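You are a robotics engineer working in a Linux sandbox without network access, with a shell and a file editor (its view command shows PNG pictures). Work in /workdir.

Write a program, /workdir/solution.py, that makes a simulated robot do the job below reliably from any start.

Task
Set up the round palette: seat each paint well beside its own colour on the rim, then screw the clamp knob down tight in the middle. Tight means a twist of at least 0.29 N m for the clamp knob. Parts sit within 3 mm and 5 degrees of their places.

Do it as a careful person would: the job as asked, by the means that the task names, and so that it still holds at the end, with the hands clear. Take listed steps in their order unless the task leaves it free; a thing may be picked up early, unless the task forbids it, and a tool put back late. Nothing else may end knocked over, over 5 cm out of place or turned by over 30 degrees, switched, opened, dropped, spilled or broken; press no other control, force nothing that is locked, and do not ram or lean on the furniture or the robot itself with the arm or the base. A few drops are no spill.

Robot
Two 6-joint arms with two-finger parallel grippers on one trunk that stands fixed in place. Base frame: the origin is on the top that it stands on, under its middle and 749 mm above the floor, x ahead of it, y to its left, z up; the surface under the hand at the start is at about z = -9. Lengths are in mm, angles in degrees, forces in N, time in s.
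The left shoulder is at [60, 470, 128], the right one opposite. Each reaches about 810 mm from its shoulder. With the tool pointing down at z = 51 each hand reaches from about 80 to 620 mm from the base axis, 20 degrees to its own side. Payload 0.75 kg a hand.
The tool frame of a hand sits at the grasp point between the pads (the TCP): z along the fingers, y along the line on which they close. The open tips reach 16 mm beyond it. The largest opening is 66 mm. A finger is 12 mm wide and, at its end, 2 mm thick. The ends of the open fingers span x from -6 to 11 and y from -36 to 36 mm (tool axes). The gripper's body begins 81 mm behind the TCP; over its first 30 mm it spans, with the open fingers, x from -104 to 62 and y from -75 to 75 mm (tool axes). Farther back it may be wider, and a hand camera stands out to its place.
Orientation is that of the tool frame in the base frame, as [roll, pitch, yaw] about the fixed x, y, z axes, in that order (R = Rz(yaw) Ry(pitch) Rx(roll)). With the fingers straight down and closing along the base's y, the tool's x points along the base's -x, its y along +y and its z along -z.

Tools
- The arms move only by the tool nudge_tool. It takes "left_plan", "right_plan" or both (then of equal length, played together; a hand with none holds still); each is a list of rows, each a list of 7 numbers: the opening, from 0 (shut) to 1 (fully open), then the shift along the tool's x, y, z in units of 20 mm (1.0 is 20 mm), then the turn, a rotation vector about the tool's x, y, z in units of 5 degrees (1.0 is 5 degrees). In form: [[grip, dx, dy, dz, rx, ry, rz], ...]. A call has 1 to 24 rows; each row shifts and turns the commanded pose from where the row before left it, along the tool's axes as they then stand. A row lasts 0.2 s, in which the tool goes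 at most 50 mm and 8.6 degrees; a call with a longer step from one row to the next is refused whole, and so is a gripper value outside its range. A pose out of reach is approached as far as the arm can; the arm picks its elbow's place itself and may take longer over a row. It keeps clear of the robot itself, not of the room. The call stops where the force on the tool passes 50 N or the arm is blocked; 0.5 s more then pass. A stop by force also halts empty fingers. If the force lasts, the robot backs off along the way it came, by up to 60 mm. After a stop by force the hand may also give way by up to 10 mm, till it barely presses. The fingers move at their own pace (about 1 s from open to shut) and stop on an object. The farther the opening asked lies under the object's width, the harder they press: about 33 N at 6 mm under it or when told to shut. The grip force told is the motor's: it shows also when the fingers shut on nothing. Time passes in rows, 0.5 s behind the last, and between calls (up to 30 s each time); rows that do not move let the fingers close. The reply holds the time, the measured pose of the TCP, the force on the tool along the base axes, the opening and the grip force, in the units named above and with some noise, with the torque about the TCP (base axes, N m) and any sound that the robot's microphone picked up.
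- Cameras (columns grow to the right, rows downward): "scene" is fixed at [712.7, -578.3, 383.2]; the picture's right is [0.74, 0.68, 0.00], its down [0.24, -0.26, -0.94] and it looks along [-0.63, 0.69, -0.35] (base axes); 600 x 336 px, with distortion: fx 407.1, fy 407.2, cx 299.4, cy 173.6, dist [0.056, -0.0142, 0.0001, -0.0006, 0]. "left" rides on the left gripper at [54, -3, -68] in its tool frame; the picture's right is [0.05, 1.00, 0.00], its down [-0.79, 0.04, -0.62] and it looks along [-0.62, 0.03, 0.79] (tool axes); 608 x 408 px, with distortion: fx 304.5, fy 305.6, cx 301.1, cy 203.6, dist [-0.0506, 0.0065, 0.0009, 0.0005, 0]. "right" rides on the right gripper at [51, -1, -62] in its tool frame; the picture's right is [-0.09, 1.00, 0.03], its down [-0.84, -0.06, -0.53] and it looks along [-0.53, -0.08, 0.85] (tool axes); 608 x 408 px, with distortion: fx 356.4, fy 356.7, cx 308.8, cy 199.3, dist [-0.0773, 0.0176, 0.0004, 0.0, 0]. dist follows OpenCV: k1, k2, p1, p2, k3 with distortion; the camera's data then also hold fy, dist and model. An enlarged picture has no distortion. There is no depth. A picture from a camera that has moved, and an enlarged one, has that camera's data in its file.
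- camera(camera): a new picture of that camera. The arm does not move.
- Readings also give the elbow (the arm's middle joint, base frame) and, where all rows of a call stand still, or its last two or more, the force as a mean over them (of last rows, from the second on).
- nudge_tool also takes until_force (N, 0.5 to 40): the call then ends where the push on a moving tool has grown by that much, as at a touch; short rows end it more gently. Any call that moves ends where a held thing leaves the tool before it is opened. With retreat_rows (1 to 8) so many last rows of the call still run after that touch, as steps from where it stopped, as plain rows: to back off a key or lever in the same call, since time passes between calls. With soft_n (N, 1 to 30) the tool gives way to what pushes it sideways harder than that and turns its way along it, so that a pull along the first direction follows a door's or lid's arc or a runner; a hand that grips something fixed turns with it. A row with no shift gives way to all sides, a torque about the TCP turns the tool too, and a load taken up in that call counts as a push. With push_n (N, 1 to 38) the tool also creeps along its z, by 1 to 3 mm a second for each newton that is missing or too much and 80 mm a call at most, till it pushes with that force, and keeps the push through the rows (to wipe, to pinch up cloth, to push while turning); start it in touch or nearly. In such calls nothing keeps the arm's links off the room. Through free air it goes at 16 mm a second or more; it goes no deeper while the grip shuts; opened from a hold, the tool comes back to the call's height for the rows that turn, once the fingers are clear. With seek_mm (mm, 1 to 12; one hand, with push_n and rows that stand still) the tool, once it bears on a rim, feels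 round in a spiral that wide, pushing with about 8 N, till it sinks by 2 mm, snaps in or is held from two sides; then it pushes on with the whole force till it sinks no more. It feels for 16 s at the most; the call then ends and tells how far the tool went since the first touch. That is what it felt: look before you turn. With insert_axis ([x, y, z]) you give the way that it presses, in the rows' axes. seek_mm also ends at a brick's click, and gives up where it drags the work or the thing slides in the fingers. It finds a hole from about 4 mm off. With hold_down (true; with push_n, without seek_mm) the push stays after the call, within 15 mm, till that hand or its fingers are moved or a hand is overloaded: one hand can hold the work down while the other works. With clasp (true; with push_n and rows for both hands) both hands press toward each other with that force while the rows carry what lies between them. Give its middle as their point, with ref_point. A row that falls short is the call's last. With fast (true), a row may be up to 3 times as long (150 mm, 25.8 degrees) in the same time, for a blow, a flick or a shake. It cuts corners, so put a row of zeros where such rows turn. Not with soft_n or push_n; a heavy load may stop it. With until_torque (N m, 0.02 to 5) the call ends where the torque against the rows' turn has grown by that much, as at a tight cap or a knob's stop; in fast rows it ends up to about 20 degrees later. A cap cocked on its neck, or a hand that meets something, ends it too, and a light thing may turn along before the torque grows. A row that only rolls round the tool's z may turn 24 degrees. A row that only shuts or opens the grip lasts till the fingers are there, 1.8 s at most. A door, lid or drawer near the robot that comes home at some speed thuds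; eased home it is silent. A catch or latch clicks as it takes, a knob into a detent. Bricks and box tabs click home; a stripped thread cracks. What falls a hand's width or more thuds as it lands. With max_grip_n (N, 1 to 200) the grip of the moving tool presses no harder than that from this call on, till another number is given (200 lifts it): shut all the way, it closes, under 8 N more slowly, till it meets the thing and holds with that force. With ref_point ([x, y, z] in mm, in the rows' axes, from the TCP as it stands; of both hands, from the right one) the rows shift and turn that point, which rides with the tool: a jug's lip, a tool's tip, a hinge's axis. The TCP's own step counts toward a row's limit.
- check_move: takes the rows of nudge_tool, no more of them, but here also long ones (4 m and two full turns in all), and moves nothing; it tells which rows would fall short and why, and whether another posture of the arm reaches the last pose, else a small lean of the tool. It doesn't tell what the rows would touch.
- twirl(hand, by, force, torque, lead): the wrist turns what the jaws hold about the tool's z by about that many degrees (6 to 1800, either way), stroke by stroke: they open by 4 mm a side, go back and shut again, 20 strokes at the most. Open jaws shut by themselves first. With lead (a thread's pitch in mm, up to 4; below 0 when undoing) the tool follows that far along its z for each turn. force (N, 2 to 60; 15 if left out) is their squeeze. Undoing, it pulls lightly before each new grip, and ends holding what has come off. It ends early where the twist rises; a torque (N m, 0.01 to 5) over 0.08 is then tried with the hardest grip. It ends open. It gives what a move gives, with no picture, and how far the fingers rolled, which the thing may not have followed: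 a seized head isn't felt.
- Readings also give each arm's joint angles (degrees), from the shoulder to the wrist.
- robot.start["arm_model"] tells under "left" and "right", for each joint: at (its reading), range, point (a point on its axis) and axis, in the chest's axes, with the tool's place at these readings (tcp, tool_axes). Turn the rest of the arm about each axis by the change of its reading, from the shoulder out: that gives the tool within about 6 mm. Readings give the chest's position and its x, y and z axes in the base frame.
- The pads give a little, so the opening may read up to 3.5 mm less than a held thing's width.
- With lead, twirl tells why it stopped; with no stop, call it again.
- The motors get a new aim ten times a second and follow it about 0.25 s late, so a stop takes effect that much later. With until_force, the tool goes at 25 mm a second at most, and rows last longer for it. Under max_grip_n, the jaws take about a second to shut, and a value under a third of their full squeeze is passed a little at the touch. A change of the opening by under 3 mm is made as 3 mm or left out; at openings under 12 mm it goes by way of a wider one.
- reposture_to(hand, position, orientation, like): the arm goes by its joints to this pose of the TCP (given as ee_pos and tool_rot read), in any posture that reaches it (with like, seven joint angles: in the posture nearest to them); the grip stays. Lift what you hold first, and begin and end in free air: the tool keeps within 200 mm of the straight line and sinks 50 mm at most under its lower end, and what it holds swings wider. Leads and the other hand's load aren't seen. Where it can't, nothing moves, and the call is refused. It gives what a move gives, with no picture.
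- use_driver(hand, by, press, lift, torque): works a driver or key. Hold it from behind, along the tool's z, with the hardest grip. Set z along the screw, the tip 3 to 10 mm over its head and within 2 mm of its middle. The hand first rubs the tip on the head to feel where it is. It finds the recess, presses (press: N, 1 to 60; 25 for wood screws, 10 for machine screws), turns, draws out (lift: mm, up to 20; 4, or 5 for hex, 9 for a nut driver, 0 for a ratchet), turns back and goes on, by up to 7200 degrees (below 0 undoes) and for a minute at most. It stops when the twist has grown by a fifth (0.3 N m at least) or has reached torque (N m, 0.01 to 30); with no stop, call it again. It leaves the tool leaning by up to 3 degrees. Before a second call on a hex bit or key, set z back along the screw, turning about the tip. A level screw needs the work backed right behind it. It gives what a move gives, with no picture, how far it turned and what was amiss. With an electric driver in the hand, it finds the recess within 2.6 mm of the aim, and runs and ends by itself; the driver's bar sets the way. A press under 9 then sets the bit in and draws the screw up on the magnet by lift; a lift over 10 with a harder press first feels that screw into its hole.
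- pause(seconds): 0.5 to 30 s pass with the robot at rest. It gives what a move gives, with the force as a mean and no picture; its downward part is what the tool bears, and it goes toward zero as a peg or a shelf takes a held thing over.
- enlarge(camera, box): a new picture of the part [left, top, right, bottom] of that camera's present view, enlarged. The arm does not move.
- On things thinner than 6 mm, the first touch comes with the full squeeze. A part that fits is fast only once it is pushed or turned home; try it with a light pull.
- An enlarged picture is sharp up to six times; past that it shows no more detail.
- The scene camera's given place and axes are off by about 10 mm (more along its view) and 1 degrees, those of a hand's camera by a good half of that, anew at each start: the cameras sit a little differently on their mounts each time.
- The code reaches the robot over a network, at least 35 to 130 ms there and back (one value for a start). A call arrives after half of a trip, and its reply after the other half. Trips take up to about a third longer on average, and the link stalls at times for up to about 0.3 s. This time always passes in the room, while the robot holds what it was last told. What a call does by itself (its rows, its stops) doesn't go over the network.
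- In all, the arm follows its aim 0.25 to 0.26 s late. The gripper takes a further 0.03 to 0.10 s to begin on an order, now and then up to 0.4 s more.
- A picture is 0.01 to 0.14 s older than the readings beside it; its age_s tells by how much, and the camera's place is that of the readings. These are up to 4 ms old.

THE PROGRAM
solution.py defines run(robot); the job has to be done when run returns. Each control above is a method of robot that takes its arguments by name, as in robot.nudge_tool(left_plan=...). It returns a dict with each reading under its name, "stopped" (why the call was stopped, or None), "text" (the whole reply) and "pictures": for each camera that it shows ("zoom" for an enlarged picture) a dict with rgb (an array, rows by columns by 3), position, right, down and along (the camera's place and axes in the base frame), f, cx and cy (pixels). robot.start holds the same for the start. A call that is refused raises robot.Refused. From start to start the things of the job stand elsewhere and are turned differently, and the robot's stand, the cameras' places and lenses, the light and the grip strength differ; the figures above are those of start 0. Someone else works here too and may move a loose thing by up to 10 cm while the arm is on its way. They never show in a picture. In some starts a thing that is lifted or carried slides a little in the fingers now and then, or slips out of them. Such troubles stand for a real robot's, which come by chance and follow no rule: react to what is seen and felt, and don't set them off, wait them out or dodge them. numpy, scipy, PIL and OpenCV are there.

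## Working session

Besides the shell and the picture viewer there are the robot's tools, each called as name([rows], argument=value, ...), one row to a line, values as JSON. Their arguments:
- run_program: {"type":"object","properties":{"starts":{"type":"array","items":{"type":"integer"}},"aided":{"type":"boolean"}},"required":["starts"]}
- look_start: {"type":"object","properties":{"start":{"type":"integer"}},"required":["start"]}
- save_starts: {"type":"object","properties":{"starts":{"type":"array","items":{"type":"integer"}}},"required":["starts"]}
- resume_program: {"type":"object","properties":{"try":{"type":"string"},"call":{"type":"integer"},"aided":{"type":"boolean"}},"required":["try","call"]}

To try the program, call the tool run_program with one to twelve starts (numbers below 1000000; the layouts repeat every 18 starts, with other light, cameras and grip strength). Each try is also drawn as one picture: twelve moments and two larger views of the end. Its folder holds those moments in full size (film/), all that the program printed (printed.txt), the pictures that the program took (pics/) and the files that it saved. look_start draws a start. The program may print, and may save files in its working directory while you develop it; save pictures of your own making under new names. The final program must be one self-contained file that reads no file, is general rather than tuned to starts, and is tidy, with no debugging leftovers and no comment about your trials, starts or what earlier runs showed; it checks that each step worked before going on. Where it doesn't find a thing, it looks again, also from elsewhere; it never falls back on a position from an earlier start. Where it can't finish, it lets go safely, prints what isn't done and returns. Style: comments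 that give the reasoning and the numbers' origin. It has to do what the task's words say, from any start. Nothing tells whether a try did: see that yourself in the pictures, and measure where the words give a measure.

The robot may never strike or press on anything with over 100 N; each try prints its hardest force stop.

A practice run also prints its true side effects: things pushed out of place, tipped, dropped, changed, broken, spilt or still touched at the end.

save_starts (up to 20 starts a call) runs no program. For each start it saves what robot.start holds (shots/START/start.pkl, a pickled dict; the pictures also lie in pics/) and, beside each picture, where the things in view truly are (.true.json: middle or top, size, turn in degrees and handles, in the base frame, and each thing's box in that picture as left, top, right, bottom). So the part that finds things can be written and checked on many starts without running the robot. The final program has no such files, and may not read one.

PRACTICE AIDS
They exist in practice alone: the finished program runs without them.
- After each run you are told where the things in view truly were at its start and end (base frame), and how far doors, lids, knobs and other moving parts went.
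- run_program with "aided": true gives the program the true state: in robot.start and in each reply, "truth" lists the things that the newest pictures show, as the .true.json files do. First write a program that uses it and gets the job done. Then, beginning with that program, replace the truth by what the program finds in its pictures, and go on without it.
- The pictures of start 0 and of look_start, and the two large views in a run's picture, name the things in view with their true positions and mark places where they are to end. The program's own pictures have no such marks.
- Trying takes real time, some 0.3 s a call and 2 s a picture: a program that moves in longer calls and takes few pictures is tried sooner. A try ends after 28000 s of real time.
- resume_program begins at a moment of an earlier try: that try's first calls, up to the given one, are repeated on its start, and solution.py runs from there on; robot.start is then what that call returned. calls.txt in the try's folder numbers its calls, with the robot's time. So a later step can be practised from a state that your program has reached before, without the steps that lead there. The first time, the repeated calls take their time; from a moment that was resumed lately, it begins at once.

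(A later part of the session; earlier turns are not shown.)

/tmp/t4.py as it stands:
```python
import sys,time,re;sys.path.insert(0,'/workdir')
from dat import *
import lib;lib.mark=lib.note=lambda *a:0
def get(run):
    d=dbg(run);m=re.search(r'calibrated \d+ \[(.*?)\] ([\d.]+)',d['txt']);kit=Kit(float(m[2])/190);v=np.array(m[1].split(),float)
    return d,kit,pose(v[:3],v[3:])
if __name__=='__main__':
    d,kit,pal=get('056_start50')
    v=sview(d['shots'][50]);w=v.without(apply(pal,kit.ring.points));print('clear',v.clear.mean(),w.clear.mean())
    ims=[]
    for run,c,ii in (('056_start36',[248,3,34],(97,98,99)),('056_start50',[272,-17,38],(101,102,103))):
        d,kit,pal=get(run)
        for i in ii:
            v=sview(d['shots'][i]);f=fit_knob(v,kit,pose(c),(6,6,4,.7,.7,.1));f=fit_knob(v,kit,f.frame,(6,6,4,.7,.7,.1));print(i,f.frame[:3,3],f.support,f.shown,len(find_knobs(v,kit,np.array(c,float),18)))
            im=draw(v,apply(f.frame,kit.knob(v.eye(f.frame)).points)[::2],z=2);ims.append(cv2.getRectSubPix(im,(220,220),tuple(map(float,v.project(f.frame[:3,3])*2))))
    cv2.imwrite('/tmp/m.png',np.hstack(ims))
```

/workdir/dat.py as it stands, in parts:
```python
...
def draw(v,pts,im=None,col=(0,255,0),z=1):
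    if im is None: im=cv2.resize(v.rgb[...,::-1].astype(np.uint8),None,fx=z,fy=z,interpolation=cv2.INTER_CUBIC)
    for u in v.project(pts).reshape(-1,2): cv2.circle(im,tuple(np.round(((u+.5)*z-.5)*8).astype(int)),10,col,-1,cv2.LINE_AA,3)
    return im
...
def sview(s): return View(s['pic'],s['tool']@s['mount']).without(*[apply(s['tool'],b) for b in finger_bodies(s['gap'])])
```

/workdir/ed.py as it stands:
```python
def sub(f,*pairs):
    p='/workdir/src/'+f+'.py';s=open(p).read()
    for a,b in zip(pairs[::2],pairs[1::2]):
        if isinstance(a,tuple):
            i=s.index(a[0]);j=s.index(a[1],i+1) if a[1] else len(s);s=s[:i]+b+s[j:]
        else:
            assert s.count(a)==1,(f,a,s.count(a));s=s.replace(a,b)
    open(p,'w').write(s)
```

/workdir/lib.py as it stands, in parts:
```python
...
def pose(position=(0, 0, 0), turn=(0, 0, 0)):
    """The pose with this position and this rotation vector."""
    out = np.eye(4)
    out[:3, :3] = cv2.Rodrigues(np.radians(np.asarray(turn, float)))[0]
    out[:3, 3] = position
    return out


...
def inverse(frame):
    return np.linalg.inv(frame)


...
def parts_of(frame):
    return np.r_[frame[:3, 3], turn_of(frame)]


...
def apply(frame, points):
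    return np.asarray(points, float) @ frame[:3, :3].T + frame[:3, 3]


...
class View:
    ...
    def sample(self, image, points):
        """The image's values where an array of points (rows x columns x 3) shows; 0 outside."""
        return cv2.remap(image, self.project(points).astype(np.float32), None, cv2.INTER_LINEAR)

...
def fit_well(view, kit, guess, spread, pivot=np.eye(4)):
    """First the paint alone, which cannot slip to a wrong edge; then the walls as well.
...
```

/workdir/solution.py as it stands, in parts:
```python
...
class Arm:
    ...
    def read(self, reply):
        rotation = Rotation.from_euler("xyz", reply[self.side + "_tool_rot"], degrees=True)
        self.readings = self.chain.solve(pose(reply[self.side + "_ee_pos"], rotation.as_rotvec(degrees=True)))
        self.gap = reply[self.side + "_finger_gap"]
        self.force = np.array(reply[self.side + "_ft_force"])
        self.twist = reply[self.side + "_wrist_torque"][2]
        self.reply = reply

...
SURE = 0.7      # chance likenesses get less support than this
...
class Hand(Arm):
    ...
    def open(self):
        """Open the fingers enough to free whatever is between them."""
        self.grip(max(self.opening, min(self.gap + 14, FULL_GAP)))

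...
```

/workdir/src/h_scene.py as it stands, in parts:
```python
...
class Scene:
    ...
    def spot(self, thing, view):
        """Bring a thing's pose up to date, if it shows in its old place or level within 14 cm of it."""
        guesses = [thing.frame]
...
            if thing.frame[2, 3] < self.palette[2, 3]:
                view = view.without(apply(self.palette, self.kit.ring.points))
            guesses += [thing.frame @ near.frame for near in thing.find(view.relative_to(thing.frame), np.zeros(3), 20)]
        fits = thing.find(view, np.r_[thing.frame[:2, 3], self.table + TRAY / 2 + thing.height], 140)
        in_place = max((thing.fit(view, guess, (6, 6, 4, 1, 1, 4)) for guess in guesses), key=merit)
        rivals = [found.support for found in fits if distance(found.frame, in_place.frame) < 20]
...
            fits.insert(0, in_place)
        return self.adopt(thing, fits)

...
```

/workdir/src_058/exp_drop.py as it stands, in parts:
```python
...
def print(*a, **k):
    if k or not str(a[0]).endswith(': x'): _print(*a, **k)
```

```bash
cd /workdir && p(){ awk -F'[][]' -v a=$2 -v b=$3 '$2>=a && $2<=b' runs/$1/notes.txt | grep -v "SITS\|palette \[" | sed 's/\[[^]]*\] lean/lean/' | cut -c1-130; echo; }; p 061_start55 31 46; p 061_start57 57 74; p 061_start58 72 82
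```

```text
[31] FAR the gamboge well [579.4  92.8  19.1   0.0   0.0 108.7] [([581.0, 98.0, 8.0], 17.0, 0)]
[32]   spot the gamboge well [-2.1 -0.9 -2.3  0.4  0.1 -1.7] 1.00 1.00 1
[33] == the gamboge well left 94.40 lean 42.00 pocket None spare 104.40 101.16
[34]   spot the gamboge well [-0.1  0.5  0.8 -0.2  0.4 -0.2] 0.99 0.75 2
[36]   spot the gamboge well [ -3.3 -88.4   3.2   1.5  -0.6  -3.1] 0.98 1.00 1
[36] TROUBLE neither hand can bring the gamboge well from [666.0 113.0] to its place
[37]   spot the gamboge well [-2.9 -4.5 -4.6  0.2 -0.2  0.5] 0.99 1.00 1
[38] == the gamboge well left 278.75 lean 42.00 pocket None spare 33.08 92.49
[39]   spot the gamboge well [-0.5  1.5  1.3 -0.0  0.3 -0.3] 0.98 0.75 2
[40]   spot the gamboge well [ 0.1  0.4 -0.3 -0.2  0.8 -0.2] 0.99 0.82 2
[40]   at [ 0.1  0.2  0.4 -0.1 -0.0 -0.1] [ 1.3 -2.6  3.1]
[41] == the gamboge well left 36.89 lean 32.00 pocket 5 spare 50.03 103.90
[42]   spot the gamboge well [  0.2   5.2   0.8   0.5   1.0 -16.8] 0.92 0.68 1
[42] == the gamboge well left 53.17 lean 22.00 pocket 5 spare 40.17 87.85
[43]   spot the gamboge well [-1.0 -0.5  0.5 -0.2  0.3 -0.1] 0.94 0.71 2
[44]   spot the gamboge well [ 0.5  0.8  1.7 -8.9 -0.5  0.3] 0.91 0.75 1
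[44]   at [ 1.5 -0.3 -0.2 -0.1 -0.3  0.4] [11.9 -6.9 -3.1]
[45]   freer 0.42 [4.7 9.0 4.5 7.3 7.9 7.2 5.4]
[45]   held [-0.2  2.5 -1.5 -6.8 -0.2 -0.8] 0.90 0.52 2.90 [-0.2 -0.3 -5.0]
[46]   held [ 0.0 -0.3  0.1  0.0 -0.1 -0.3] 0.84 0.53 2.90 [ 0.1 -1.2  2.2]

[57] FAR the phthalo blue well [ 582.0   49.4   21.1   -0.0   -0.0 -104.6] [([584.0, 60.0, 9.0], 168.0, 0)]
[58]   spot the phthalo blue well [-1.5  2.8  0.6  0.1  0.3  2.6] 0.99 1.00 2
[59] == the phthalo blue well left 71.32 lean 42.00 pocket None spare 59.77 119.12
[61]   spot the phthalo blue well [-0.0  0.8 -0.8  0.3  0.3  0.2] 0.99 1.00 1
[61] == the phthalo blue well left 91.31 lean 42.00 pocket None spare 59.00 118.36
[63]   spot the phthalo blue well [-0.0  0.1  0.1  0.5  0.4  0.1] 0.99 1.00 2
[63] == the phthalo blue well left 111.31 lean 42.00 pocket None spare 58.82 118.18
[65]   spot the phthalo blue well [-0.0 -0.2  0.1  0.4  0.2 -0.2] 0.99 1.00 2
[65] == the phthalo blue well left 131.32 lean 42.00 pocket None spare 59.19 118.55
[67]   spot the phthalo blue well [ 0.4  0.4 -0.2  0.5  0.1  0.1] 0.99 1.00 2
[67] == the phthalo blue well left 151.31 lean 42.00 pocket None spare 58.58 117.94
[69]   spot the phthalo blue well [-0.4 -0.8  0.7  0.1  0.2 -0.2] 0.99 1.00 2
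[69] TROUBLE the phthalo blue well was elsewhere each time that the hand got there
[70] == the phthalo blue well left 320.79 lean 42.00 pocket None spare 59.20 118.79
[71]   spot the phthalo blue well [ 2.3 -0.9 -1.7 -0.1 -0.1 -0.2] 1.00 0.57 2
[72]   spot the phthalo blue well [-0.7  0.4  0.1  0.0 -0.3  0.1] 1.00 0.58 2
[72]   at [ 0.9 -1.0 -0.3 -0.2  0.3 -0.2] [ 1.2 -1.8  2.7]
[73] == the phthalo blue well left 29.26 lean 22.00 pocket 3 spare 42.06 223.52
[74]   spot the phthalo blue well [10.0  4.8 -1.6  0.6 -0.1 24.9] 0.99 1.00 2
[74] == the phthalo blue well left 50.16 lean 32.00 pocket 3 spare 23.74 258.74

[72] FAR the lemon yellow well [576.0 -35.6  19.2   0.0   0.0 -39.6] [([566.0, -34.0, 7.0], -127.0, 0)]
[73]   spot the lemon yellow well [-0.9  0.8  1.5 -0.0 -0.4  2.1] 0.97 1.00 1
[74] == the lemon yellow well right 95.70 lean 42.00 pocket None spare 67.72 69.13
[76]   spot the lemon yellow well [-0.6 -0.8 -0.1 -0.1 -0.3 -0.1] 0.97 1.00 1
[76] == the lemon yellow well right 115.68 lean 42.00 pocket None spare 68.63 69.89
[78]   spot the lemon yellow well [ 0.1  0.7  0.1 -0.1 -0.2  0.1] 0.97 1.00 1
[78] == the lemon yellow well right 122.75 lean 42.00 pocket None spare 42.85 102.14
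[80]   spot the lemon yellow well [ 0.0 -0.6 -0.4 -0.2 -0.2 -0.2] 0.98 1.00 1
[80] == the lemon yellow well right 125.59 lean 42.00 pocket None spare 35.02 93.53
[81]   spot the lemon yellow well [-1.2  0.2  0.8  0.7 -0.2  0.1] 0.92 0.87 2
[82]   spot the lemon yellow well [ 0.2 -0.1 -0.6  0.9 -0.0 -0.1] 1.00 0.90 2
[82]   at [-2.0  1.3  1.7  0.5  0.4  0.1] [11.9  8.0  1.0]
[82] NEAR 24 the lemon yellow well [529.2 -73.4  20.2   0.0   0.0 -37.7] [([527.0, -80.0, 7.0], -151.0, 0)]
```

```bash
cd /workdir && cat > /tmp/t9.py <<'E'
import sys;sys.path.insert(0,'/tmp')
from t4 import *
ims=[]
for run,f,ii in (('061_start57',pose((585,50,21.5),(0,0,-102)),(60,62,71)),('061_start58',pose((576,-34.5,20.5),(0,0,-37.5)),(75,77,79))):
    d,kit,pal=get(run)
    for i in ii:
        v=sview(d['shots'][i]);g=fit_well(v,kit,f,(6,6,4,1,1,4));print(i,parts_of(inverse(f)@g.frame),g.support,g.shown)
        ims.append(cv2.resize(draw(v,apply(g.frame,kit.well_strip.points)),None,fx=.6,fy=.6))
cv2.imwrite('/tmp/m.png',np.vstack([np.hstack(ims[:3]),np.hstack(ims[3:])]))
E
python3 /tmp/t9.py
```

```text
60 [ 2.71 -0.57 -1.7   0.01 -0.07 -0.39] 1.0 0.4714285714285714
62 [ 2.38 -1.02 -1.94  0.05 -0.09 -0.33] 0.9852941176470589 0.4857142857142857
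71 [ 2.08 -0.56 -1.58 -0.07 -0.07 -0.25] 1.0 0.567741935483871
75 [-1.63 -1.06 -1.   -0.06  0.02 -0.12] 0.9850746268656716 0.46206896551724136
77 [-1.43 -0.59 -0.37 -0.02  0.   -0.16] 0.9701492537313433 0.46206896551724136
79 [-1.15 -0.05 -0.03 -0.03 -0.06  0.03] 1.0 0.45652173913043476
```

View /tmp/m.png

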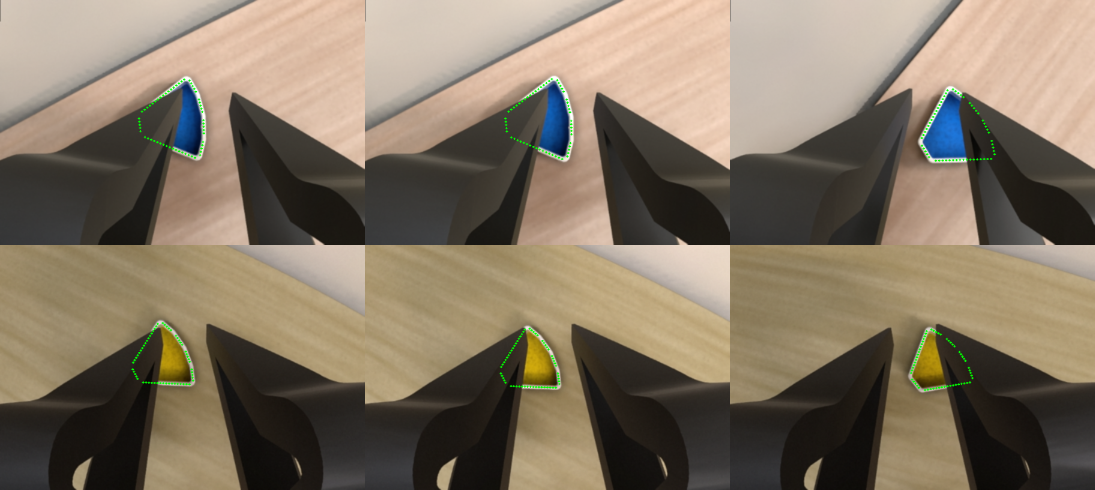

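```bash
cd /workdir && cat > /tmp/t10.py <<'E'
import sys;sys.path.insert(0,'/tmp')
from t4 import *
d,kit,pal=get('061_start57');table=pal[2,3]-kit.rim_height
for i in (60,71):
    v=sview(d['shots'][i]);xs=np.arange(620,680,2.)
    for y in (-10,100):
        print(i,v.frame[:3,3],y,dict(zip(xs.astype(int).tolist(),v.sample(v.rgb,np.array([[[x,y,table] for x in xs]]))[0,:,0].astype(int).tolist())))
E
python3 /tmp/t10.py
```

```text
60 [565.03  38.53 173.69] -10 {620: 226, 622: 226, 624: 227, 626: 226, 628: 227, 630: 227, 632: 227, 634: 226, 636: 224, 638: 220, 640: 221, 642: 223, 644: 226, 646: 230, 648: 229, 650: 226, 652: 226, 654: 229, 656: 189, 658: 110, 660: 127, 662: 165, 664: 171, 666: 176, 668: 185, 670: 189, 672: 190, 674: 196, 676: 204, 678: 208}
60 [565.03  38.53 173.69] 100 {620: 194, 622: 202, 624: 203, 626: 201, 628: 203, 630: 207, 632: 209, 634: 210, 636: 207, 638: 207, 640: 209, 642: 166, 644: 104, 646: 126, 648: 157, 650: 162, 652: 169, 654: 178, 656: 184, 658: 186, 660: 189, 662: 193, 664: 194, 666: 195, 668: 197, 670: 199, 672: 200, 674: 201, 676: 201, 678: 202}
71 [596.66  67.8  172.05] -10 {620: 231, 622: 233, 624: 232, 626: 234, 628: 235, 630: 234, 632: 233, 634: 234, 636: 229, 638: 224, 640: 225, 642: 227, 644: 230, 646: 233, 648: 235, 650: 233, 652: 233, 654: 233, 656: 196, 658: 82, 660: 103, 662: 112, 664: 130, 666: 171, 668: 181, 670: 191, 672: 197, 674: 200, 676: 207, 678: 212}
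71 [596.66  67.8  172.05] 100 {620: 59, 622: 57, 624: 58, 626: 58, 628: 58, 630: 59, 632: 59, 634: 59, 636: 60, 638: 60, 640: 61, 642: 61, 644: 61, 646: 62, 648: 63, 650: 63, 652: 75, 654: 155, 656: 167, 658: 175, 660: 179, 662: 183, 664: 186, 666: 188, 668: 190, 670: 193, 672: 194, 674: 194, 676: 195, 678: 196}
```

```bash
cd /workdir && grep -n "in_place.shown" src/h_scene.py && python3 - <<'E'
from ed import sub
s=open('src/h_scene.py').read()
if 'in_place.shown > 0.5' in s:
    sub('h_scene','''        if in_place.support > max(rivals, default=SURE) - 0.03 and in_place.shown > 0.5:
''','''        # The fingers of a leaning hand can hide over half of it.
        if in_place.support > max(rivals, default=SURE) - 0.03 and in_place.shown > 0.35:
''')
E
grep -n "def spot" -A17 src/h_scene.py
./build.py; ./build.py final; awk 'length>120' solution.py; python3 -m pyflakes solution.py 2>/dev/null; python3 -c "import solution"; wc -l solution.py
```

```text
203:        if in_place.support > max(rivals, default=SURE) - 0.03 and in_place.shown > 0.5:
193:    def spot(self, thing, view):
194-        """Bring a thing's pose up to date, if it shows in its old place or level within 14 cm of it."""
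195-        guesses = [thing.frame]
196-        if self.by_palette(thing.frame):    # there it may lie at any height and tilt, or partly behind the rim
197-            if thing.frame[2, 3] < self.palette[2, 3]:
198-                view = view.without(apply(self.palette, self.kit.ring.points))
199-            guesses += [thing.frame @ near.frame for near in thing.find(view.relative_to(thing.frame), np.zeros(3), 20)]
200-        fits = thing.find(view, np.r_[thing.frame[:2, 3], self.table + TRAY / 2 + thing.height], 140)
201-        in_place = max((thing.fit(view, guess, (6, 6, 4, 1, 1, 4)) for guess in guesses), key=merit)
202-        rivals = [found.support for found in fits if distance(found.frame, in_place.frame) < 20]
203-        # The fingers of a leaning hand can hide over half of it.
204-        if in_place.support > max(rivals, default=SURE) - 0.03 and in_place.shown > 0.35:
205-            fits.insert(0, in_place)
206-        return self.adopt(thing, fits)
207-
208-    def search(self, thing):
209-        """Look for a thing round where it was last seen, then all over the table."""
210-        place, views = np.r_[thing.frame[:2, 3], self.table + thing.height], []
1909 solution.py
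```

```bash
cd /workdir && cp -r src src_062
```

```text
(no output)
```

run_program(starts=[68,71,78,79,80,81,82,83,84,85,86,87])

```text
start 68: the program ran to its end; ended at 1007 s after 703 calls; force stops 0; side effects: none; picture: runs/062_start68/film.png
truly, at the start (base frame, mm): round palette middle [251.0, 27.0, 17.0], turned -83.0 degrees; scarlet paint well middle [294.0, -247.0, 8.0], turned -99.0 degrees; gamboge paint well middle [277.0, 336.0, 8.0], turned 15.0 degrees; lemon yellow paint well middle [197.0, 232.0, 8.0], turned 1.0 degrees; phthalo blue paint well middle [489.0, 75.0, 3.0], turned -103.0 degrees; ultramarine paint well middle [402.0, -166.0, 8.0], turned -168.0 degrees; permanent rose paint well middle [263.0, -166.0, 8.0], turned -180.0 degrees; clamp knob middle [244.0, -355.0, 3.0], turned -173.0 degrees; knob tray middle [322.0, -201.0, -3.0], turned -91.0 degrees; well tray middle [264.0, 282.0, -3.0], turned -86.0 degrees
truly, at the end (base frame, mm): round palette middle [249.0, 22.0, 17.0], turned -83.0 degrees; scarlet paint well middle [293.0, 2.0, 20.0], turned -113.0 degrees; gamboge paint well middle [254.0, -25.0, 20.0], turned -173.0 degrees; lemon yellow paint well middle [211.0, -6.0, 20.0], turned 127.0 degrees; phthalo blue paint well middle [206.0, 40.0, 20.0], turned 67.0 degrees; ultramarine paint well middle [243.0, 69.0, 20.0], turned 7.0 degrees; permanent rose paint well middle [287.0, 50.0, 20.0], turned -53.0 degrees; clamp knob middle [249.0, 22.0, 44.0], turned 135.0 degrees; well tray middle [264.0, 281.0, -3.0], turned -86.0 degrees; knob tray middle [322.0, -201.0, -3.0], turned -91.0 degrees
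Setback: the right arm did not get there: stopped in row 5 (right hand): the held thing left the tool; the commanded pose is now the measured one
Setback: the lemon yellow well does not go into its pocket
Done: six wells are seated and the knob is tight.

start 71: the program ran to its end; ended at 743 s after 571 calls; force stops 0; side effects: none; picture: runs/062_start71/film.png
truly, at the start (base frame, mm): round palette middle [274.0, 53.0, 22.0], turned -107.0 degrees; scarlet paint well middle [319.0, 345.0, 16.0], turned 175.0 degrees; gamboge paint well middle [275.0, 245.0, 16.0], turned 22.0 degrees; lemon yellow paint well middle [588.0, -69.0, 10.0], turned -112.0 degrees; phthalo blue paint well middle [437.0, 127.0, 10.0], turned 130.0 degrees; ultramarine paint well middle [279.0, -149.0, 16.0], turned -133.0 degrees; permanent rose paint well middle [365.0, -228.0, 16.0], turned 124.0 degrees; clamp knob middle [372.0, -335.0, 10.0], turned -82.0 degrees; knob tray middle [342.0, -177.0, 6.0], turned -88.0 degrees; well tray middle [336.0, 306.0, 6.0], turned -93.0 degrees
truly, at the end (base frame, mm): round palette middle [274.0, 50.0, 22.0], turned -107.0 degrees; scarlet paint well middle [302.0, 19.0, 25.0], turned -137.0 degrees; gamboge paint well middle [261.0, 10.0, 25.0], turned 164.0 degrees; lemon yellow paint well middle [233.0, 41.0, 25.0], turned 103.0 degrees; phthalo blue paint well middle [246.0, 80.0, 25.0], turned 43.0 degrees; ultramarine paint well middle [287.0, 90.0, 25.0], turned -17.0 degrees; permanent rose paint well middle [315.0, 59.0, 25.0], turned -77.0 degrees; clamp knob middle [274.0, 50.0, 47.0], turned 130.0 degrees; well tray middle [336.0, 306.0, 6.0], turned -93.0 degrees; sample pan tin middle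 [263.0, -663.0, 9.0], turned -13.0 degrees; knob tray middle [342.0, -177.0, 6.0], turned -88.0 degrees
Done: six wells are seated and the knob is tight.

start 78: the program ran to its end; ended at 871 s after 660 calls; force stops 0; side effects: none; picture: runs/062_start78/film.png
truly, at the start (base frame, mm): round palette middle [241.0, 9.0, 18.0], turned -74.0 degrees; scarlet paint well middle [353.0, -172.0, 11.0], turned -100.0 degrees; gamboge paint well middle [207.0, -183.0, 11.0], turned 147.0 degrees; lemon yellow paint well middle [307.0, 232.0, 11.0], turned -142.0 degrees; phthalo blue paint well middle [155.0, 197.0, 11.0], turned -58.0 degrees; ultramarine paint well middle [224.0, 301.0, 11.0], turned 95.0 degrees; permanent rose paint well middle [329.0, -263.0, 11.0], turned 124.0 degrees; clamp knob middle [251.0, -361.0, 6.0], turned -72.0 degrees; knob tray middle [274.0, -210.0, 1.0], turned -81.0 degrees; well tray middle [223.0, 246.0, 1.0], turned -80.0 degrees
truly, at the end (base frame, mm): round palette middle [244.0, 12.0, 18.0], turned -82.0 degrees; scarlet paint well middle [282.0, -4.0, 21.0], turned -112.0 degrees; gamboge paint well middle [249.0, -30.0, 21.0], turned -172.0 degrees; lemon yellow paint well middle [210.0, -14.0, 21.0], turned 128.0 degrees; phthalo blue paint well middle [205.0, 28.0, 21.0], turned 68.0 degrees; ultramarine paint well middle [238.0, 53.0, 21.0], turned 8.0 degrees; permanent rose paint well middle [278.0, 37.0, 21.0], turned -52.0 degrees; clamp knob middle [244.0, 12.0, 42.0], turned -168.0 degrees; well tray middle [223.0, 246.0, 1.0], turned -80.0 degrees; knob tray middle [274.0, -210.0, 1.0], turned -81.0 degrees
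Setback: the palette is not under the hand
Done: six wells are seated and the knob is tight.

start 79: the program ran to its end; ended at 744 s after 570 calls; force stops 0; side effects: none; picture: runs/062_start79/film.png
truly, at the start (base frame, mm): round palette middle [174.0, 38.0, 18.0], turned -74.0 degrees; scarlet paint well middle [153.0, -180.0, 11.0], turned 136.0 degrees; gamboge paint well middle [116.0, 207.0, 11.0], turned 32.0 degrees; lemon yellow paint well middle [407.0, -157.0, 5.0], turned 169.0 degrees; phthalo blue paint well middle [426.0, 80.0, 5.0], turned 123.0 degrees; ultramarine paint well middle [208.0, 332.0, 11.0], turned 113.0 degrees; permanent rose paint well middle [222.0, -222.0, 11.0], turned 152.0 degrees; clamp knob middle [132.0, -246.0, 11.0], turned -89.0 degrees; well tray middle [176.0, 270.0, 0.0], turned -86.0 degrees; knob tray middle [213.0, -196.0, 0.0], turned -87.0 degrees
truly, at the end (base frame, mm): round palette middle [175.0, 38.0, 18.0], turned -75.0 degrees; scarlet paint well middle [220.0, 25.0, 21.0], turned -105.0 degrees; gamboge paint well middle [187.0, -6.0, 21.0], turned -165.0 degrees; lemon yellow paint well middle [142.0, 5.0, 21.0], turned 135.0 degrees; phthalo blue paint well middle [130.0, 50.0, 21.0], turned 75.0 degrees; ultramarine paint well middle [164.0, 82.0, 21.0], turned 16.0 degrees; permanent rose paint well middle [209.0, 70.0, 21.0], turned -45.0 degrees; clamp knob middle [175.0, 38.0, 45.0], turned -109.0 degrees; well tray middle [176.0, 270.0, 0.0], turned -86.0 degrees; knob tray middle [213.0, -196.0, 0.0], turned -87.0 degrees
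Done: six wells are seated and the knob is tight.

start 80: the program ran to its end; ended at 714 s after 578 calls; force stops 0; side effects: none; picture: runs/062_start80/film.png
truly, at the start (base frame, mm): round palette middle [226.0, -37.0, 14.0], turned 88.0 degrees; scarlet paint well middle [287.0, -244.0, 7.0], turned 125.0 degrees; gamboge paint well middle [185.0, -317.0, 7.0], turned 167.0 degrees; lemon yellow paint well middle [19.0, 172.0, 1.0], turned -64.0 degrees; phthalo blue paint well middle [256.0, 146.0, 7.0], turned -141.0 degrees; ultramarine paint well middle [130.0, -211.0, 7.0], turned -109.0 degrees; permanent rose paint well middle [174.0, 249.0, 7.0], turned 173.0 degrees; clamp knob middle [251.0, 322.0, 2.0], turned -125.0 degrees; knob tray middle [184.0, 188.0, -3.0], turned 93.0 degrees; well tray middle [204.0, -267.0, -3.0], turned 83.0 degrees
truly, at the end (base frame, mm): round palette middle [230.0, -36.0, 14.0], turned 87.0 degrees; scarlet paint well middle [195.0, -12.0, 17.0], turned 57.0 degrees; gamboge paint well middle [233.0, 7.0, 17.0], turned -3.0 degrees; lemon yellow paint well middle [268.0, -17.0, 17.0], turned -63.0 degrees; phthalo blue paint well middle [266.0, -59.0, 17.0], turned -123.0 degrees; ultramarine paint well middle [228.0, -78.0, 17.0], turned 178.0 degrees; permanent rose paint well middle [192.0, -55.0, 17.0], turned 117.0 degrees; clamp knob middle [230.0, -36.0, 38.0], turned 163.0 degrees; well tray middle [204.0, -267.0, -3.0], turned 83.0 degrees; knob tray middle [184.0, 188.0, -3.0], turned 92.0 degrees
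Done: six wells are seated and the knob is tight.

start 81: the program ran to its end; ended at 665 s after 516 calls; force stops 0; side effects: none; picture: runs/062_start81/film.png
truly, at the start (base frame, mm): round palette middle [176.0, 40.0, 17.0], turned 106.0 degrees; scarlet paint well middle [90.0, 200.0, 10.0], turned 40.0 degrees; gamboge paint well middle [304.0, -137.0, 10.0], turned -31.0 degrees; lemon yellow paint well middle [148.0, 322.0, 10.0], turned -2.0 degrees; phthalo blue paint well middle [16.0, -94.0, 4.0], turned -82.0 degrees; ultramarine paint well middle [224.0, -240.0, 10.0], turned 140.0 degrees; permanent rose paint well middle [196.0, 221.0, 10.0], turned -137.0 degrees; clamp knob middle [219.0, 340.0, 11.0], turned 32.0 degrees; well tray middle [240.0, -196.0, 0.0], turned 91.0 degrees; knob tray middle [139.0, 265.0, 0.0], turned 99.0 degrees
truly, at the end (base frame, mm): round palette middle [179.0, 36.0, 17.0], turned 106.0 degrees; scarlet paint well middle [137.0, 48.0, 20.0], turned 75.0 degrees; gamboge paint well middle [168.0, 78.0, 20.0], turned 15.0 degrees; lemon yellow paint well middle [209.0, 67.0, 20.0], turned -44.0 degrees; phthalo blue paint well middle [221.0, 25.0, 20.0], turned -105.0 degrees; ultramarine paint well middle [190.0, -5.0, 20.0], turned -164.0 degrees; permanent rose paint well middle [149.0, 6.0, 20.0], turned 136.0 degrees; clamp knob middle [179.0, 36.0, 42.0], turned -138.0 degrees; knob tray middle [139.0, 265.0, 0.0], turned 99.0 degrees; well tray middle [240.0, -196.0, 0.0], turned 91.0 degrees
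Done: six wells are seated and the knob is tight.

start 82: the program ran to its end; ended at 732 s after 564 calls; force stops 0; side effects: none; picture: runs/062_start82/film.png
truly, at the start (base frame, mm): round palette middle [230.0, 70.0, 22.0], turned -5.0 degrees; scarlet paint well middle [235.0, -131.0, 14.0], turned -93.0 degrees; gamboge paint well middle [236.0, 270.0, 14.0], turned 76.0 degrees; lemon yellow paint well middle [141.0, -131.0, 14.0], turned 70.0 degrees; phthalo blue paint well middle [529.0, 51.0, 9.0], turned -54.0 degrees; ultramarine paint well middle [316.0, 338.0, 14.0], turned 75.0 degrees; permanent rose paint well middle [194.0, -245.0, 14.0], turned 164.0 degrees; clamp knob middle [102.0, -206.0, 15.0], turned -173.0 degrees; well tray middle [293.0, 291.0, 4.0], turned -100.0 degrees; knob tray middle [190.0, -180.0, 4.0], turned -100.0 degrees
truly, at the end (base frame, mm): round palette middle [228.0, 67.0, 22.0], turned -12.0 degrees; scarlet paint well middle [258.0, 99.0, 25.0], turned -42.0 degrees; gamboge paint well middle [271.0, 57.0, 25.0], turned -102.0 degrees; lemon yellow paint well middle [242.0, 25.0, 25.0], turned -161.0 degrees; phthalo blue paint well middle [198.0, 35.0, 25.0], turned 138.0 degrees; ultramarine paint well middle [186.0, 76.0, 25.0], turned 78.0 degrees; permanent rose paint well middle [215.0, 109.0, 25.0], turned 18.0 degrees; clamp knob middle [228.0, 67.0, 47.0], turned -68.0 degrees; well tray middle [293.0, 291.0, 4.0], turned -100.0 degrees; knob tray middle [190.0, -180.0, 4.0], turned -100.0 degrees
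Done: six wells are seated and the knob is tight.

start 83: the program ran to its end; ended at 858 s after 630 calls; force stops 0; side effects: none; picture: runs/062_start83/film.png
truly, at the start (base frame, mm): round palette middle [213.0, 54.0, 19.0], turned -85.0 degrees; scarlet paint well middle [253.0, 307.0, 11.0], turned 167.0 degrees; gamboge paint well middle [320.0, 235.0, 11.0], turned -95.0 degrees; lemon yellow paint well middle [294.0, -181.0, 11.0], turned -64.0 degrees; phthalo blue paint well middle [173.0, -152.0, 11.0], turned 59.0 degrees; ultramarine paint well middle [218.0, 227.0, 11.0], turned -22.0 degrees; permanent rose paint well middle [244.0, -249.0, 11.0], turned 59.0 degrees; clamp knob middle [161.0, -244.0, 12.0], turned -62.0 degrees; knob tray middle [235.0, -201.0, 0.0], turned -88.0 degrees; well tray middle [261.0, 276.0, 0.0], turned -86.0 degrees
truly, at the end (base frame, mm): round palette middle [291.0, 17.0, 19.0], turned -87.0 degrees; scarlet paint well middle [331.0, -3.0, 22.0], turned -117.0 degrees; gamboge paint well middle [294.0, -28.0, 22.0], turned -177.0 degrees; lemon yellow paint well middle [254.0, -7.0, 22.0], turned 123.0 degrees; phthalo blue paint well middle [250.0, 38.0, 22.0], turned 63.0 degrees; ultramarine paint well middle [289.0, 62.0, 22.0], turned 3.0 degrees; permanent rose paint well middle [330.0, 43.0, 22.0], turned -57.0 degrees; clamp knob middle [291.0, 17.0, 45.0], turned 65.0 degrees; well tray middle [261.0, 276.0, 0.0], turned -86.0 degrees; knob tray middle [235.0, -201.0, 0.0], turned -88.0 degrees; sample pan tin middle [143.0, -646.0, 3.0], turned 3.0 degrees
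Looking again: the pictures do not agree on where the palette is
Done: six wells are seated and the knob is tight.

start 84: the program ran to its end; ended at 792 s after 610 calls; force stops 0; side effects: none; picture: runs/062_start84/film.png
truly, at the start (base frame, mm): round palette middle [215.0, -6.0, 23.0], turned -70.0 degrees; scarlet paint well middle [150.0, 205.0, 15.0], turned 24.0 degrees; gamboge paint well middle [241.0, -210.0, 15.0], turned 26.0 degrees; lemon yellow paint well middle [467.0, -44.0, 9.0], turned 88.0 degrees; phthalo blue paint well middle [426.0, 165.0, 9.0], turned 175.0 degrees; ultramarine paint well middle [234.0, 297.0, 15.0], turned -165.0 degrees; permanent rose paint well middle [332.0, -260.0, 15.0], turned -65.0 degrees; clamp knob middle [269.0, -292.0, 16.0], turned -152.0 degrees; knob tray middle [306.0, -222.0, 4.0], turned -74.0 degrees; well tray middle [190.0, 257.0, 4.0], turned -71.0 degrees
truly, at the end (base frame, mm): round palette middle [215.0, -7.0, 23.0], turned -70.0 degrees; scarlet paint well middle [262.0, -16.0, 26.0], turned -100.0 degrees; gamboge paint well middle [230.0, -52.0, 26.0], turned -160.0 degrees; lemon yellow paint well middle [184.0, -42.0, 26.0], turned 140.0 degrees; phthalo blue paint well middle [168.0, 2.0, 26.0], turned 81.0 degrees; ultramarine paint well middle [199.0, 38.0, 26.0], turned 20.0 degrees; permanent rose paint well middle [246.0, 29.0, 26.0], turned -40.0 degrees; clamp knob middle [215.0, -7.0, 51.0], turned -35.0 degrees; knob tray middle [306.0, -222.0, 4.0], turned -74.0 degrees; well tray middle [190.0, 257.0, 4.0], turned -71.0 degrees; sample pan tin middle [403.0, -693.0, 6.0], turned 23.0 degrees
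Done: six wells are seated and the knob is tight.

start 85: the program ran to its end; ended at 767 s after 615 calls; force stops 0; side effects: none; picture: runs/062_start85/film.png
truly, at the start (base frame, mm): round palette middle [287.0, 23.0, 22.0], turned -99.0 degrees; scarlet paint well middle [264.0, 218.0, 15.0], turned -156.0 degrees; gamboge paint well middle [279.0, 309.0, 15.0], turned 96.0 degrees; lemon yellow paint well middle [549.0, -120.0, 9.0], turned -129.0 degrees; phthalo blue paint well middle [364.0, -251.0, 15.0], turned -46.0 degrees; ultramarine paint well middle [270.0, -209.0, 15.0], turned 21.0 degrees; permanent rose paint well middle [367.0, 213.0, 15.0], turned 44.0 degrees; clamp knob middle [276.0, -396.0, 10.0], turned -82.0 degrees; well tray middle [311.0, 262.0, 5.0], turned -86.0 degrees; knob tray middle [350.0, -200.0, 5.0], turned -85.0 degrees
truly, at the end (base frame, mm): round palette middle [208.0, 34.0, 22.0], turned -99.0 degrees; scarlet paint well middle [242.0, 5.0, 25.0], turned -129.0 degrees; gamboge paint well middle [200.0, -10.0, 25.0], turned 171.0 degrees; lemon yellow paint well middle [166.0, 19.0, 25.0], turned 111.0 degrees; phthalo blue paint well middle [173.0, 63.0, 25.0], turned 51.0 degrees; ultramarine paint well middle [216.0, 79.0, 25.0], turned -9.0 degrees; permanent rose paint well middle [250.0, 50.0, 25.0], turned -69.0 degrees; clamp knob middle [208.0, 34.0, 48.0], turned 141.0 degrees; well tray middle [311.0, 262.0, 5.0], turned -86.0 degrees; knob tray middle [350.0, -200.0, 5.0], turned -85.0 degrees
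Looking again: the pictures do not agree on where the palette is
Done: six wells are seated and the knob is tight.

start 86: the program ran to its end; ended at 788 s after 635 calls; force stops 0; side effects: none; picture: runs/062_start86/film.png
truly, at the start (base frame, mm): round palette middle [251.0, 27.0, 17.0], turned -84.0 degrees; scarlet paint well middle [294.0, -247.0, 8.0], turned -99.0 degrees; gamboge paint well middle [277.0, 336.0, 8.0], turned 15.0 degrees; lemon yellow paint well middle [197.0, 232.0, 8.0], turned 1.0 degrees; phthalo blue paint well middle [489.0, 75.0, 3.0], turned -103.0 degrees; ultramarine paint well middle [402.0, -166.0, 8.0], turned -168.0 degrees; permanent rose paint well middle [263.0, -166.0, 8.0], turned -180.0 degrees; clamp knob middle [244.0, -355.0, 3.0], turned -173.0 degrees; knob tray middle [322.0, -201.0, -3.0], turned -91.0 degrees; well tray middle [264.0, 282.0, -3.0], turned -86.0 degrees
truly, at the end (base frame, mm): round palette middle [251.0, 27.0, 17.0], turned -84.0 degrees; scarlet paint well middle [296.0, 7.0, 20.0], turned -113.0 degrees; gamboge paint well middle [256.0, -20.0, 20.0], turned -173.0 degrees; lemon yellow paint well middle [212.0, -2.0, 20.0], turned 126.0 degrees; phthalo blue paint well middle [208.0, 46.0, 20.0], turned 66.0 degrees; ultramarine paint well middle [246.0, 75.0, 20.0], turned 6.0 degrees; permanent rose paint well middle [290.0, 54.0, 20.0], turned -54.0 degrees; clamp knob middle [251.0, 27.0, 44.0], turned 118.0 degrees; well tray middle [264.0, 282.0, -3.0], turned -86.0 degrees; knob tray middle [322.0, -201.0, -3.0], turned -91.0 degrees
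Done: six wells are seated and the knob is tight.

start 87: the program ran to its end; ended at 744 s after 611 calls; force stops 0; side effects: none; picture: runs/062_start87/film.png
truly, at the start (base frame, mm): round palette middle [178.0, -20.0, 25.0], turned -91.0 degrees; scarlet paint well middle [282.0, 139.0, 17.0], turned -30.0 degrees; gamboge paint well middle [127.0, -169.0, 17.0], turned 140.0 degrees; lemon yellow paint well middle [176.0, -313.0, 17.0], turned -80.0 degrees; phthalo blue paint well middle [381.0, 147.0, 11.0], turned -61.0 degrees; ultramarine paint well middle [249.0, -212.0, 17.0], turned -22.0 degrees; permanent rose paint well middle [180.0, 216.0, 17.0], turned -176.0 degrees; clamp knob middle [72.0, -288.0, 17.0], turned -167.0 degrees; well tray middle [251.0, 214.0, 6.0], turned -15.0 degrees; knob tray middle [181.0, -244.0, 6.0], turned -99.0 degrees
truly, at the end (base frame, mm): round palette middle [174.0, -21.0, 25.0], turned -96.0 degrees; scarlet paint well middle [211.0, -49.0, 28.0], turned -126.0 degrees; gamboge paint well middle [168.0, -68.0, 28.0], turned 174.0 degrees; lemon yellow paint well middle [130.0, -40.0, 28.0], turned 114.0 degrees; phthalo blue paint well middle [136.0, 7.0, 28.0], turned 54.0 degrees; ultramarine paint well middle [179.0, 26.0, 28.0], turned -6.0 degrees; permanent rose paint well middle [217.0, -2.0, 28.0], turned -66.0 degrees; clamp knob middle [174.0, -21.0, 52.0], turned 61.0 degrees; well tray middle [251.0, 214.0, 6.0], turned -15.0 degrees; knob tray middle [181.0, -244.0, 6.0], turned -99.0 degrees
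Done: six wells are seated and the knob is tight.
```

```bash
cd /workdir && ls -la solution.py && wc -l solution.py && md5sum solution.py && python3 -c "import ast;ast.parse(open('solution.py').read());print('parses')" && grep -nE "open\(|imwrite|np\.load|np\.save|pickle|truth|\.true\.json" solution.py; ls runs | tail -15; ls runs/062_start78
```

```text
-rw-r--r-- 1 agent agent 95957 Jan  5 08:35 solution.py
1909 solution.py
8a6598d0ec76dd3c204b8b29dccc86e2  solution.py
parses
957:    def open(self):
1689:        self.hand.open()
061_start55
061_start57
061_start58
062_start68
062_start71
062_start78
062_start79
062_start80
062_start81
062_start82
062_start83
062_start84
062_start85
062_start86
062_start87
calls.txt
film
film.png
pics
printed.txt
solution.py
```

```bash
cd /workdir && for d in runs/062_*; do echo "== $d"; cat $d/printed.txt; done
```

```text
== runs/062_start68
Setback: the right arm did not get there: stopped in row 5 (right hand): the held thing left the tool; the commanded pose is now the measured one
Setback: the lemon yellow well does not go into its pocket
Done: six wells are seated and the knob is tight.
== runs/062_start71
Done: six wells are seated and the knob is tight.
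== runs/062_start78
Setback: the palette is not under the hand
Done: six wells are seated and the knob is tight.
== runs/062_start79
Done: six wells are seated and the knob is tight.
== runs/062_start80
Done: six wells are seated and the knob is tight.
== runs/062_start81
Done: six wells are seated and the knob is tight.
== runs/062_start82
Done: six wells are seated and the knob is tight.
== runs/062_start83
Looking again: the pictures do not agree on where the palette is
Done: six wells are seated and the knob is tight.
== runs/062_start84
Done: six wells are seated and the knob is tight.
== runs/062_start85
Looking again: the pictures do not agree on where the palette is
Done: six wells are seated and the knob is tight.
== runs/062_start86
Done: six wells are seated and the knob is tight.
== runs/062_start87
Done: six wells are seated and the knob is tight.
```

```bash
cd /workdir && for d in runs/062_*; do cmp -s solution.py $d/solution.py && echo "$d same" || echo "$d DIFFERENT"; done; grep -n "not under the hand" -B25 -A6 solution.py | head -90
```

```text
runs/062_start68 same
runs/062_start71 same
runs/062_start78 same
runs/062_start79 same
runs/062_start80 same
runs/062_start81 same
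runs/062_start82 same
runs/062_start83 same
runs/062_start84 same
runs/062_start85 same
runs/062_start86 same
runs/062_start87 same
1552-    def carry(self, place):
1553-        """Bring the load to a place over the palette, which is worked out anew once that is in view."""
1554-        self.see_load()
1555-        for _ in range(3):
1556-            aim = place()
1557-            self.hand.travel(self.tool_for(aim))
1558-            self.check()
1559-            if distance(aim, place()) < 12:
1560-                return
1561-        raise Trouble("the palette was elsewhere each time that the hand got there")
1562-
1563-    def steer(self, place, touch):
1564-        """Bring the load to a place close by. Where friction holds it short, aim once more and beyond."""
1565-        beyond = np.zeros(3)
1566-        for _ in range(2):
1567-            self.hand.move(self.tool_for(pose(beyond) @ place()), 3, touch)
1568-            self.check()
1569-            error = self.load.frame[:3, 3] - place()[:3, 3]
1570-            if length(error[:2]) < 2.5 and error[2] < 3.5:
1571-                return
1572-            beyond = -error.clip(-4, 4) * touch     # a free move counts from the measured pose anyway
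1573-
1574-    def check(self):
1575-        """See the load and the palette in one picture, so that the arm's errors cancel."""
1576-        if not self.scene.see_palette(self.see_load()):
1577:            raise Trouble("the palette is not under the hand")
1578-
1579-    def release(self, thing):
1580-        self.hand.grip(thing.release)
1581-        self.load = None
1582-
1583-    def set_down(self, thing, frame):
--
1728-            sunk, tool = self.sunk(), hand.tool
1729-            hand.move(shift(z=6) @ tool, 3, touch=True)
1730-            self.check()
1731-            if self.sunk() > max(sunk, 0) - 1.5:
1732-                hand.move(tool, 3, touch=True)
1733-                self.release(knob)
1734-                return hand.withdraw()
1735-            self.on_stud = False
1736-        raise Trouble("the knob's thread does not catch")
1737-
1738-    def stroke(self, angle):
1739-        """Turn the held knob clockwise by this angle, or as far as the wrist goes. Gives the angle turned."""
1740-        hand, axis = self.hand, pose(self.scene.knob.frame[:3, 3])
1741-        helix = (axis @ pose((0, 0, -part * PITCH / 360), (0, 0, -part)) @ inverse(axis) @ hand.tool
1742-                 for part in np.arange(6.5, angle + 1, 6.5))
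1743-        poses = [hand.tool, *itertools.takewhile(hand.reaches, helix)]
1744-        # Aiming 3 mm low till the last row gives a light push, which keeps the knob on its thread.
1745-        hand.go([shift(z=-3) @ tool for tool in poses] + poses[-1:], touch=True)
1746-        self.idle_twists.append(hand.twist)
1747-        return 6.5 * (len(poses) - 1)
1748-
1749-    def see_knob(self, view):
1750-        """Bring the knob on its stud, and the palette under it, up to date."""
1751-        scene, sunk = self.scene, self.sunk()
1752-        if not scene.see_palette(view):
1753:            raise Trouble("the palette is not under the hand")
1754-        found = scene.knob.fit(view, pose(scene.stud() - [0, 0, sunk]), (1.5, 1.5, 3, 0.5, 0.5, 0.1))
1755-        if found.support < 0.5:
1756-            if sunk < 5:        # deeper than that, it cannot have come off
1757-                self.on_stud, self.lost = False, scene.knob
1758-            raise Trouble("the knob is not to be seen on the stud")
1759-        scene.knob.frame = found.frame
--
1776-        self.see_knob(hand.look())
1777-        hand.lower(grasp(0))
1778-        hand.grip(0)
1779-        if not self.holds(knob):
1780-            raise Trouble(f"the fingers shut to {hand.gap} mm, not on the knob")
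1781-
1782-    def hold_palette(self, hand):
1783-        """Press the rim down with shut fingers, leaning outward to leave room. Gives the spot's bearing."""
1784-        scene = self.scene
1785-
1786-        def on_rim(bearing, height):    # the tip's corner, midway across the rim
1787-            return pointing_down(scene.palette[:3, 3] + polar(0.89 * scene.kit.radius, bearing, height),
1788-                                 bearing, 38) @ pose(-FINGER[2])
1789-
1790-        # Straight towards its own shoulder the wrist would be at its limit; ahead of that there is most room.
1791-        ahead = np.array([45, 60, 35, 75, 90, -45, -35, -60])
1792-        bearings = hand.bearing(scene.palette[:3, 3]) + 180 - hand.outward * ahead
1793-        bearings = sorted((b for b in bearings if hand.reaches(on_rim(b, 0)) and hand.reaches(on_rim(b, 60))),
1794-                          key=lambda b: hand.strain(on_rim(b, 0)) // 10)
1795-        bearing = next((b for b in bearings if hand.route(on_rim(b, 0))), None)
1796-        if bearing is None:
1797-            raise Trouble(f"the {hand.side} hand cannot reach the rim")
1798-        hand.travel(on_rim(bearing, 25))
1799-        hand.grip(0)
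```

View /workdir/runs/062_start78/film.png

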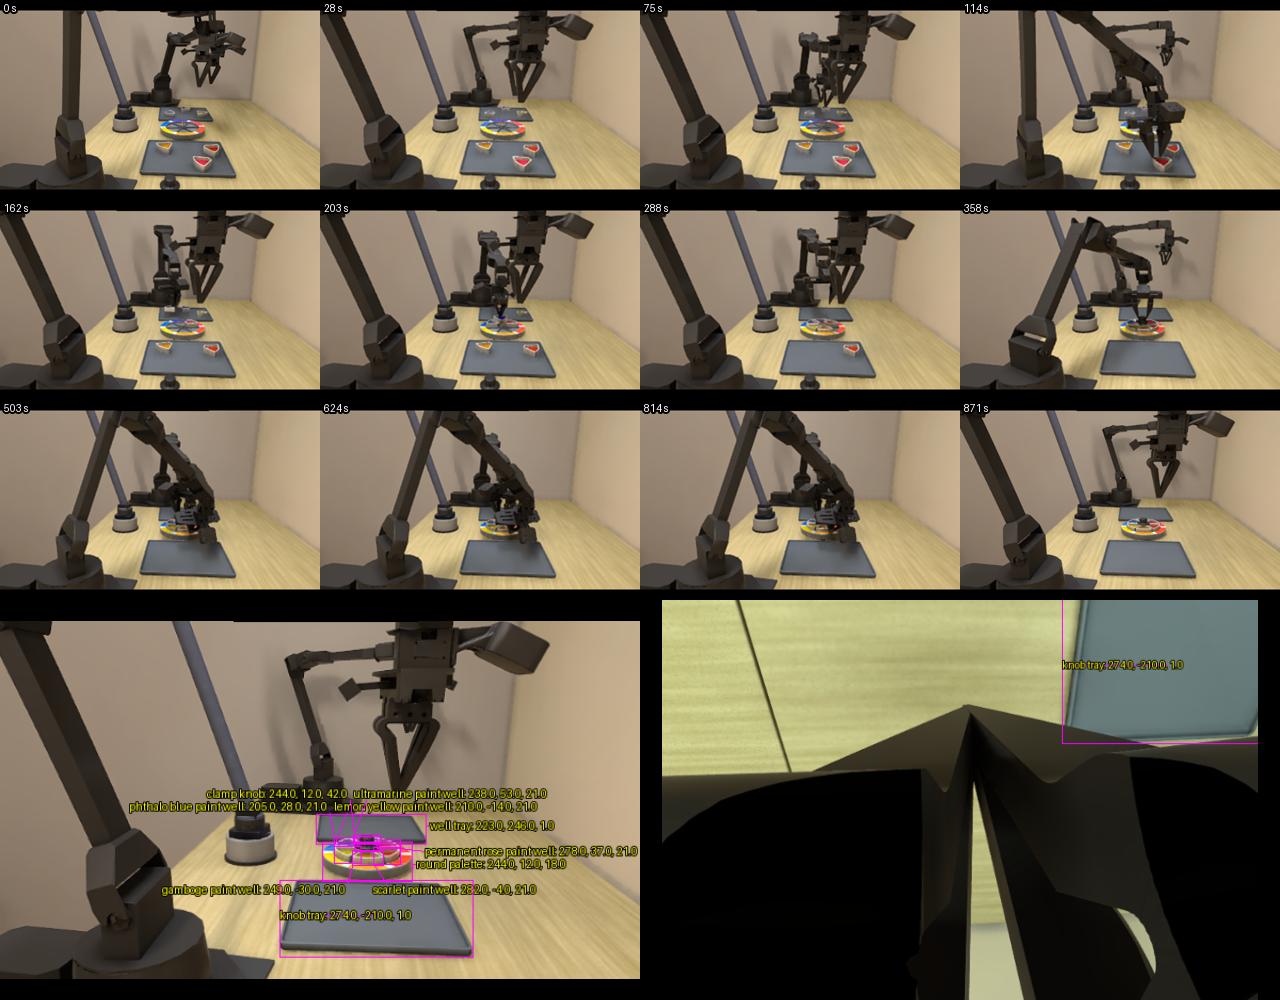

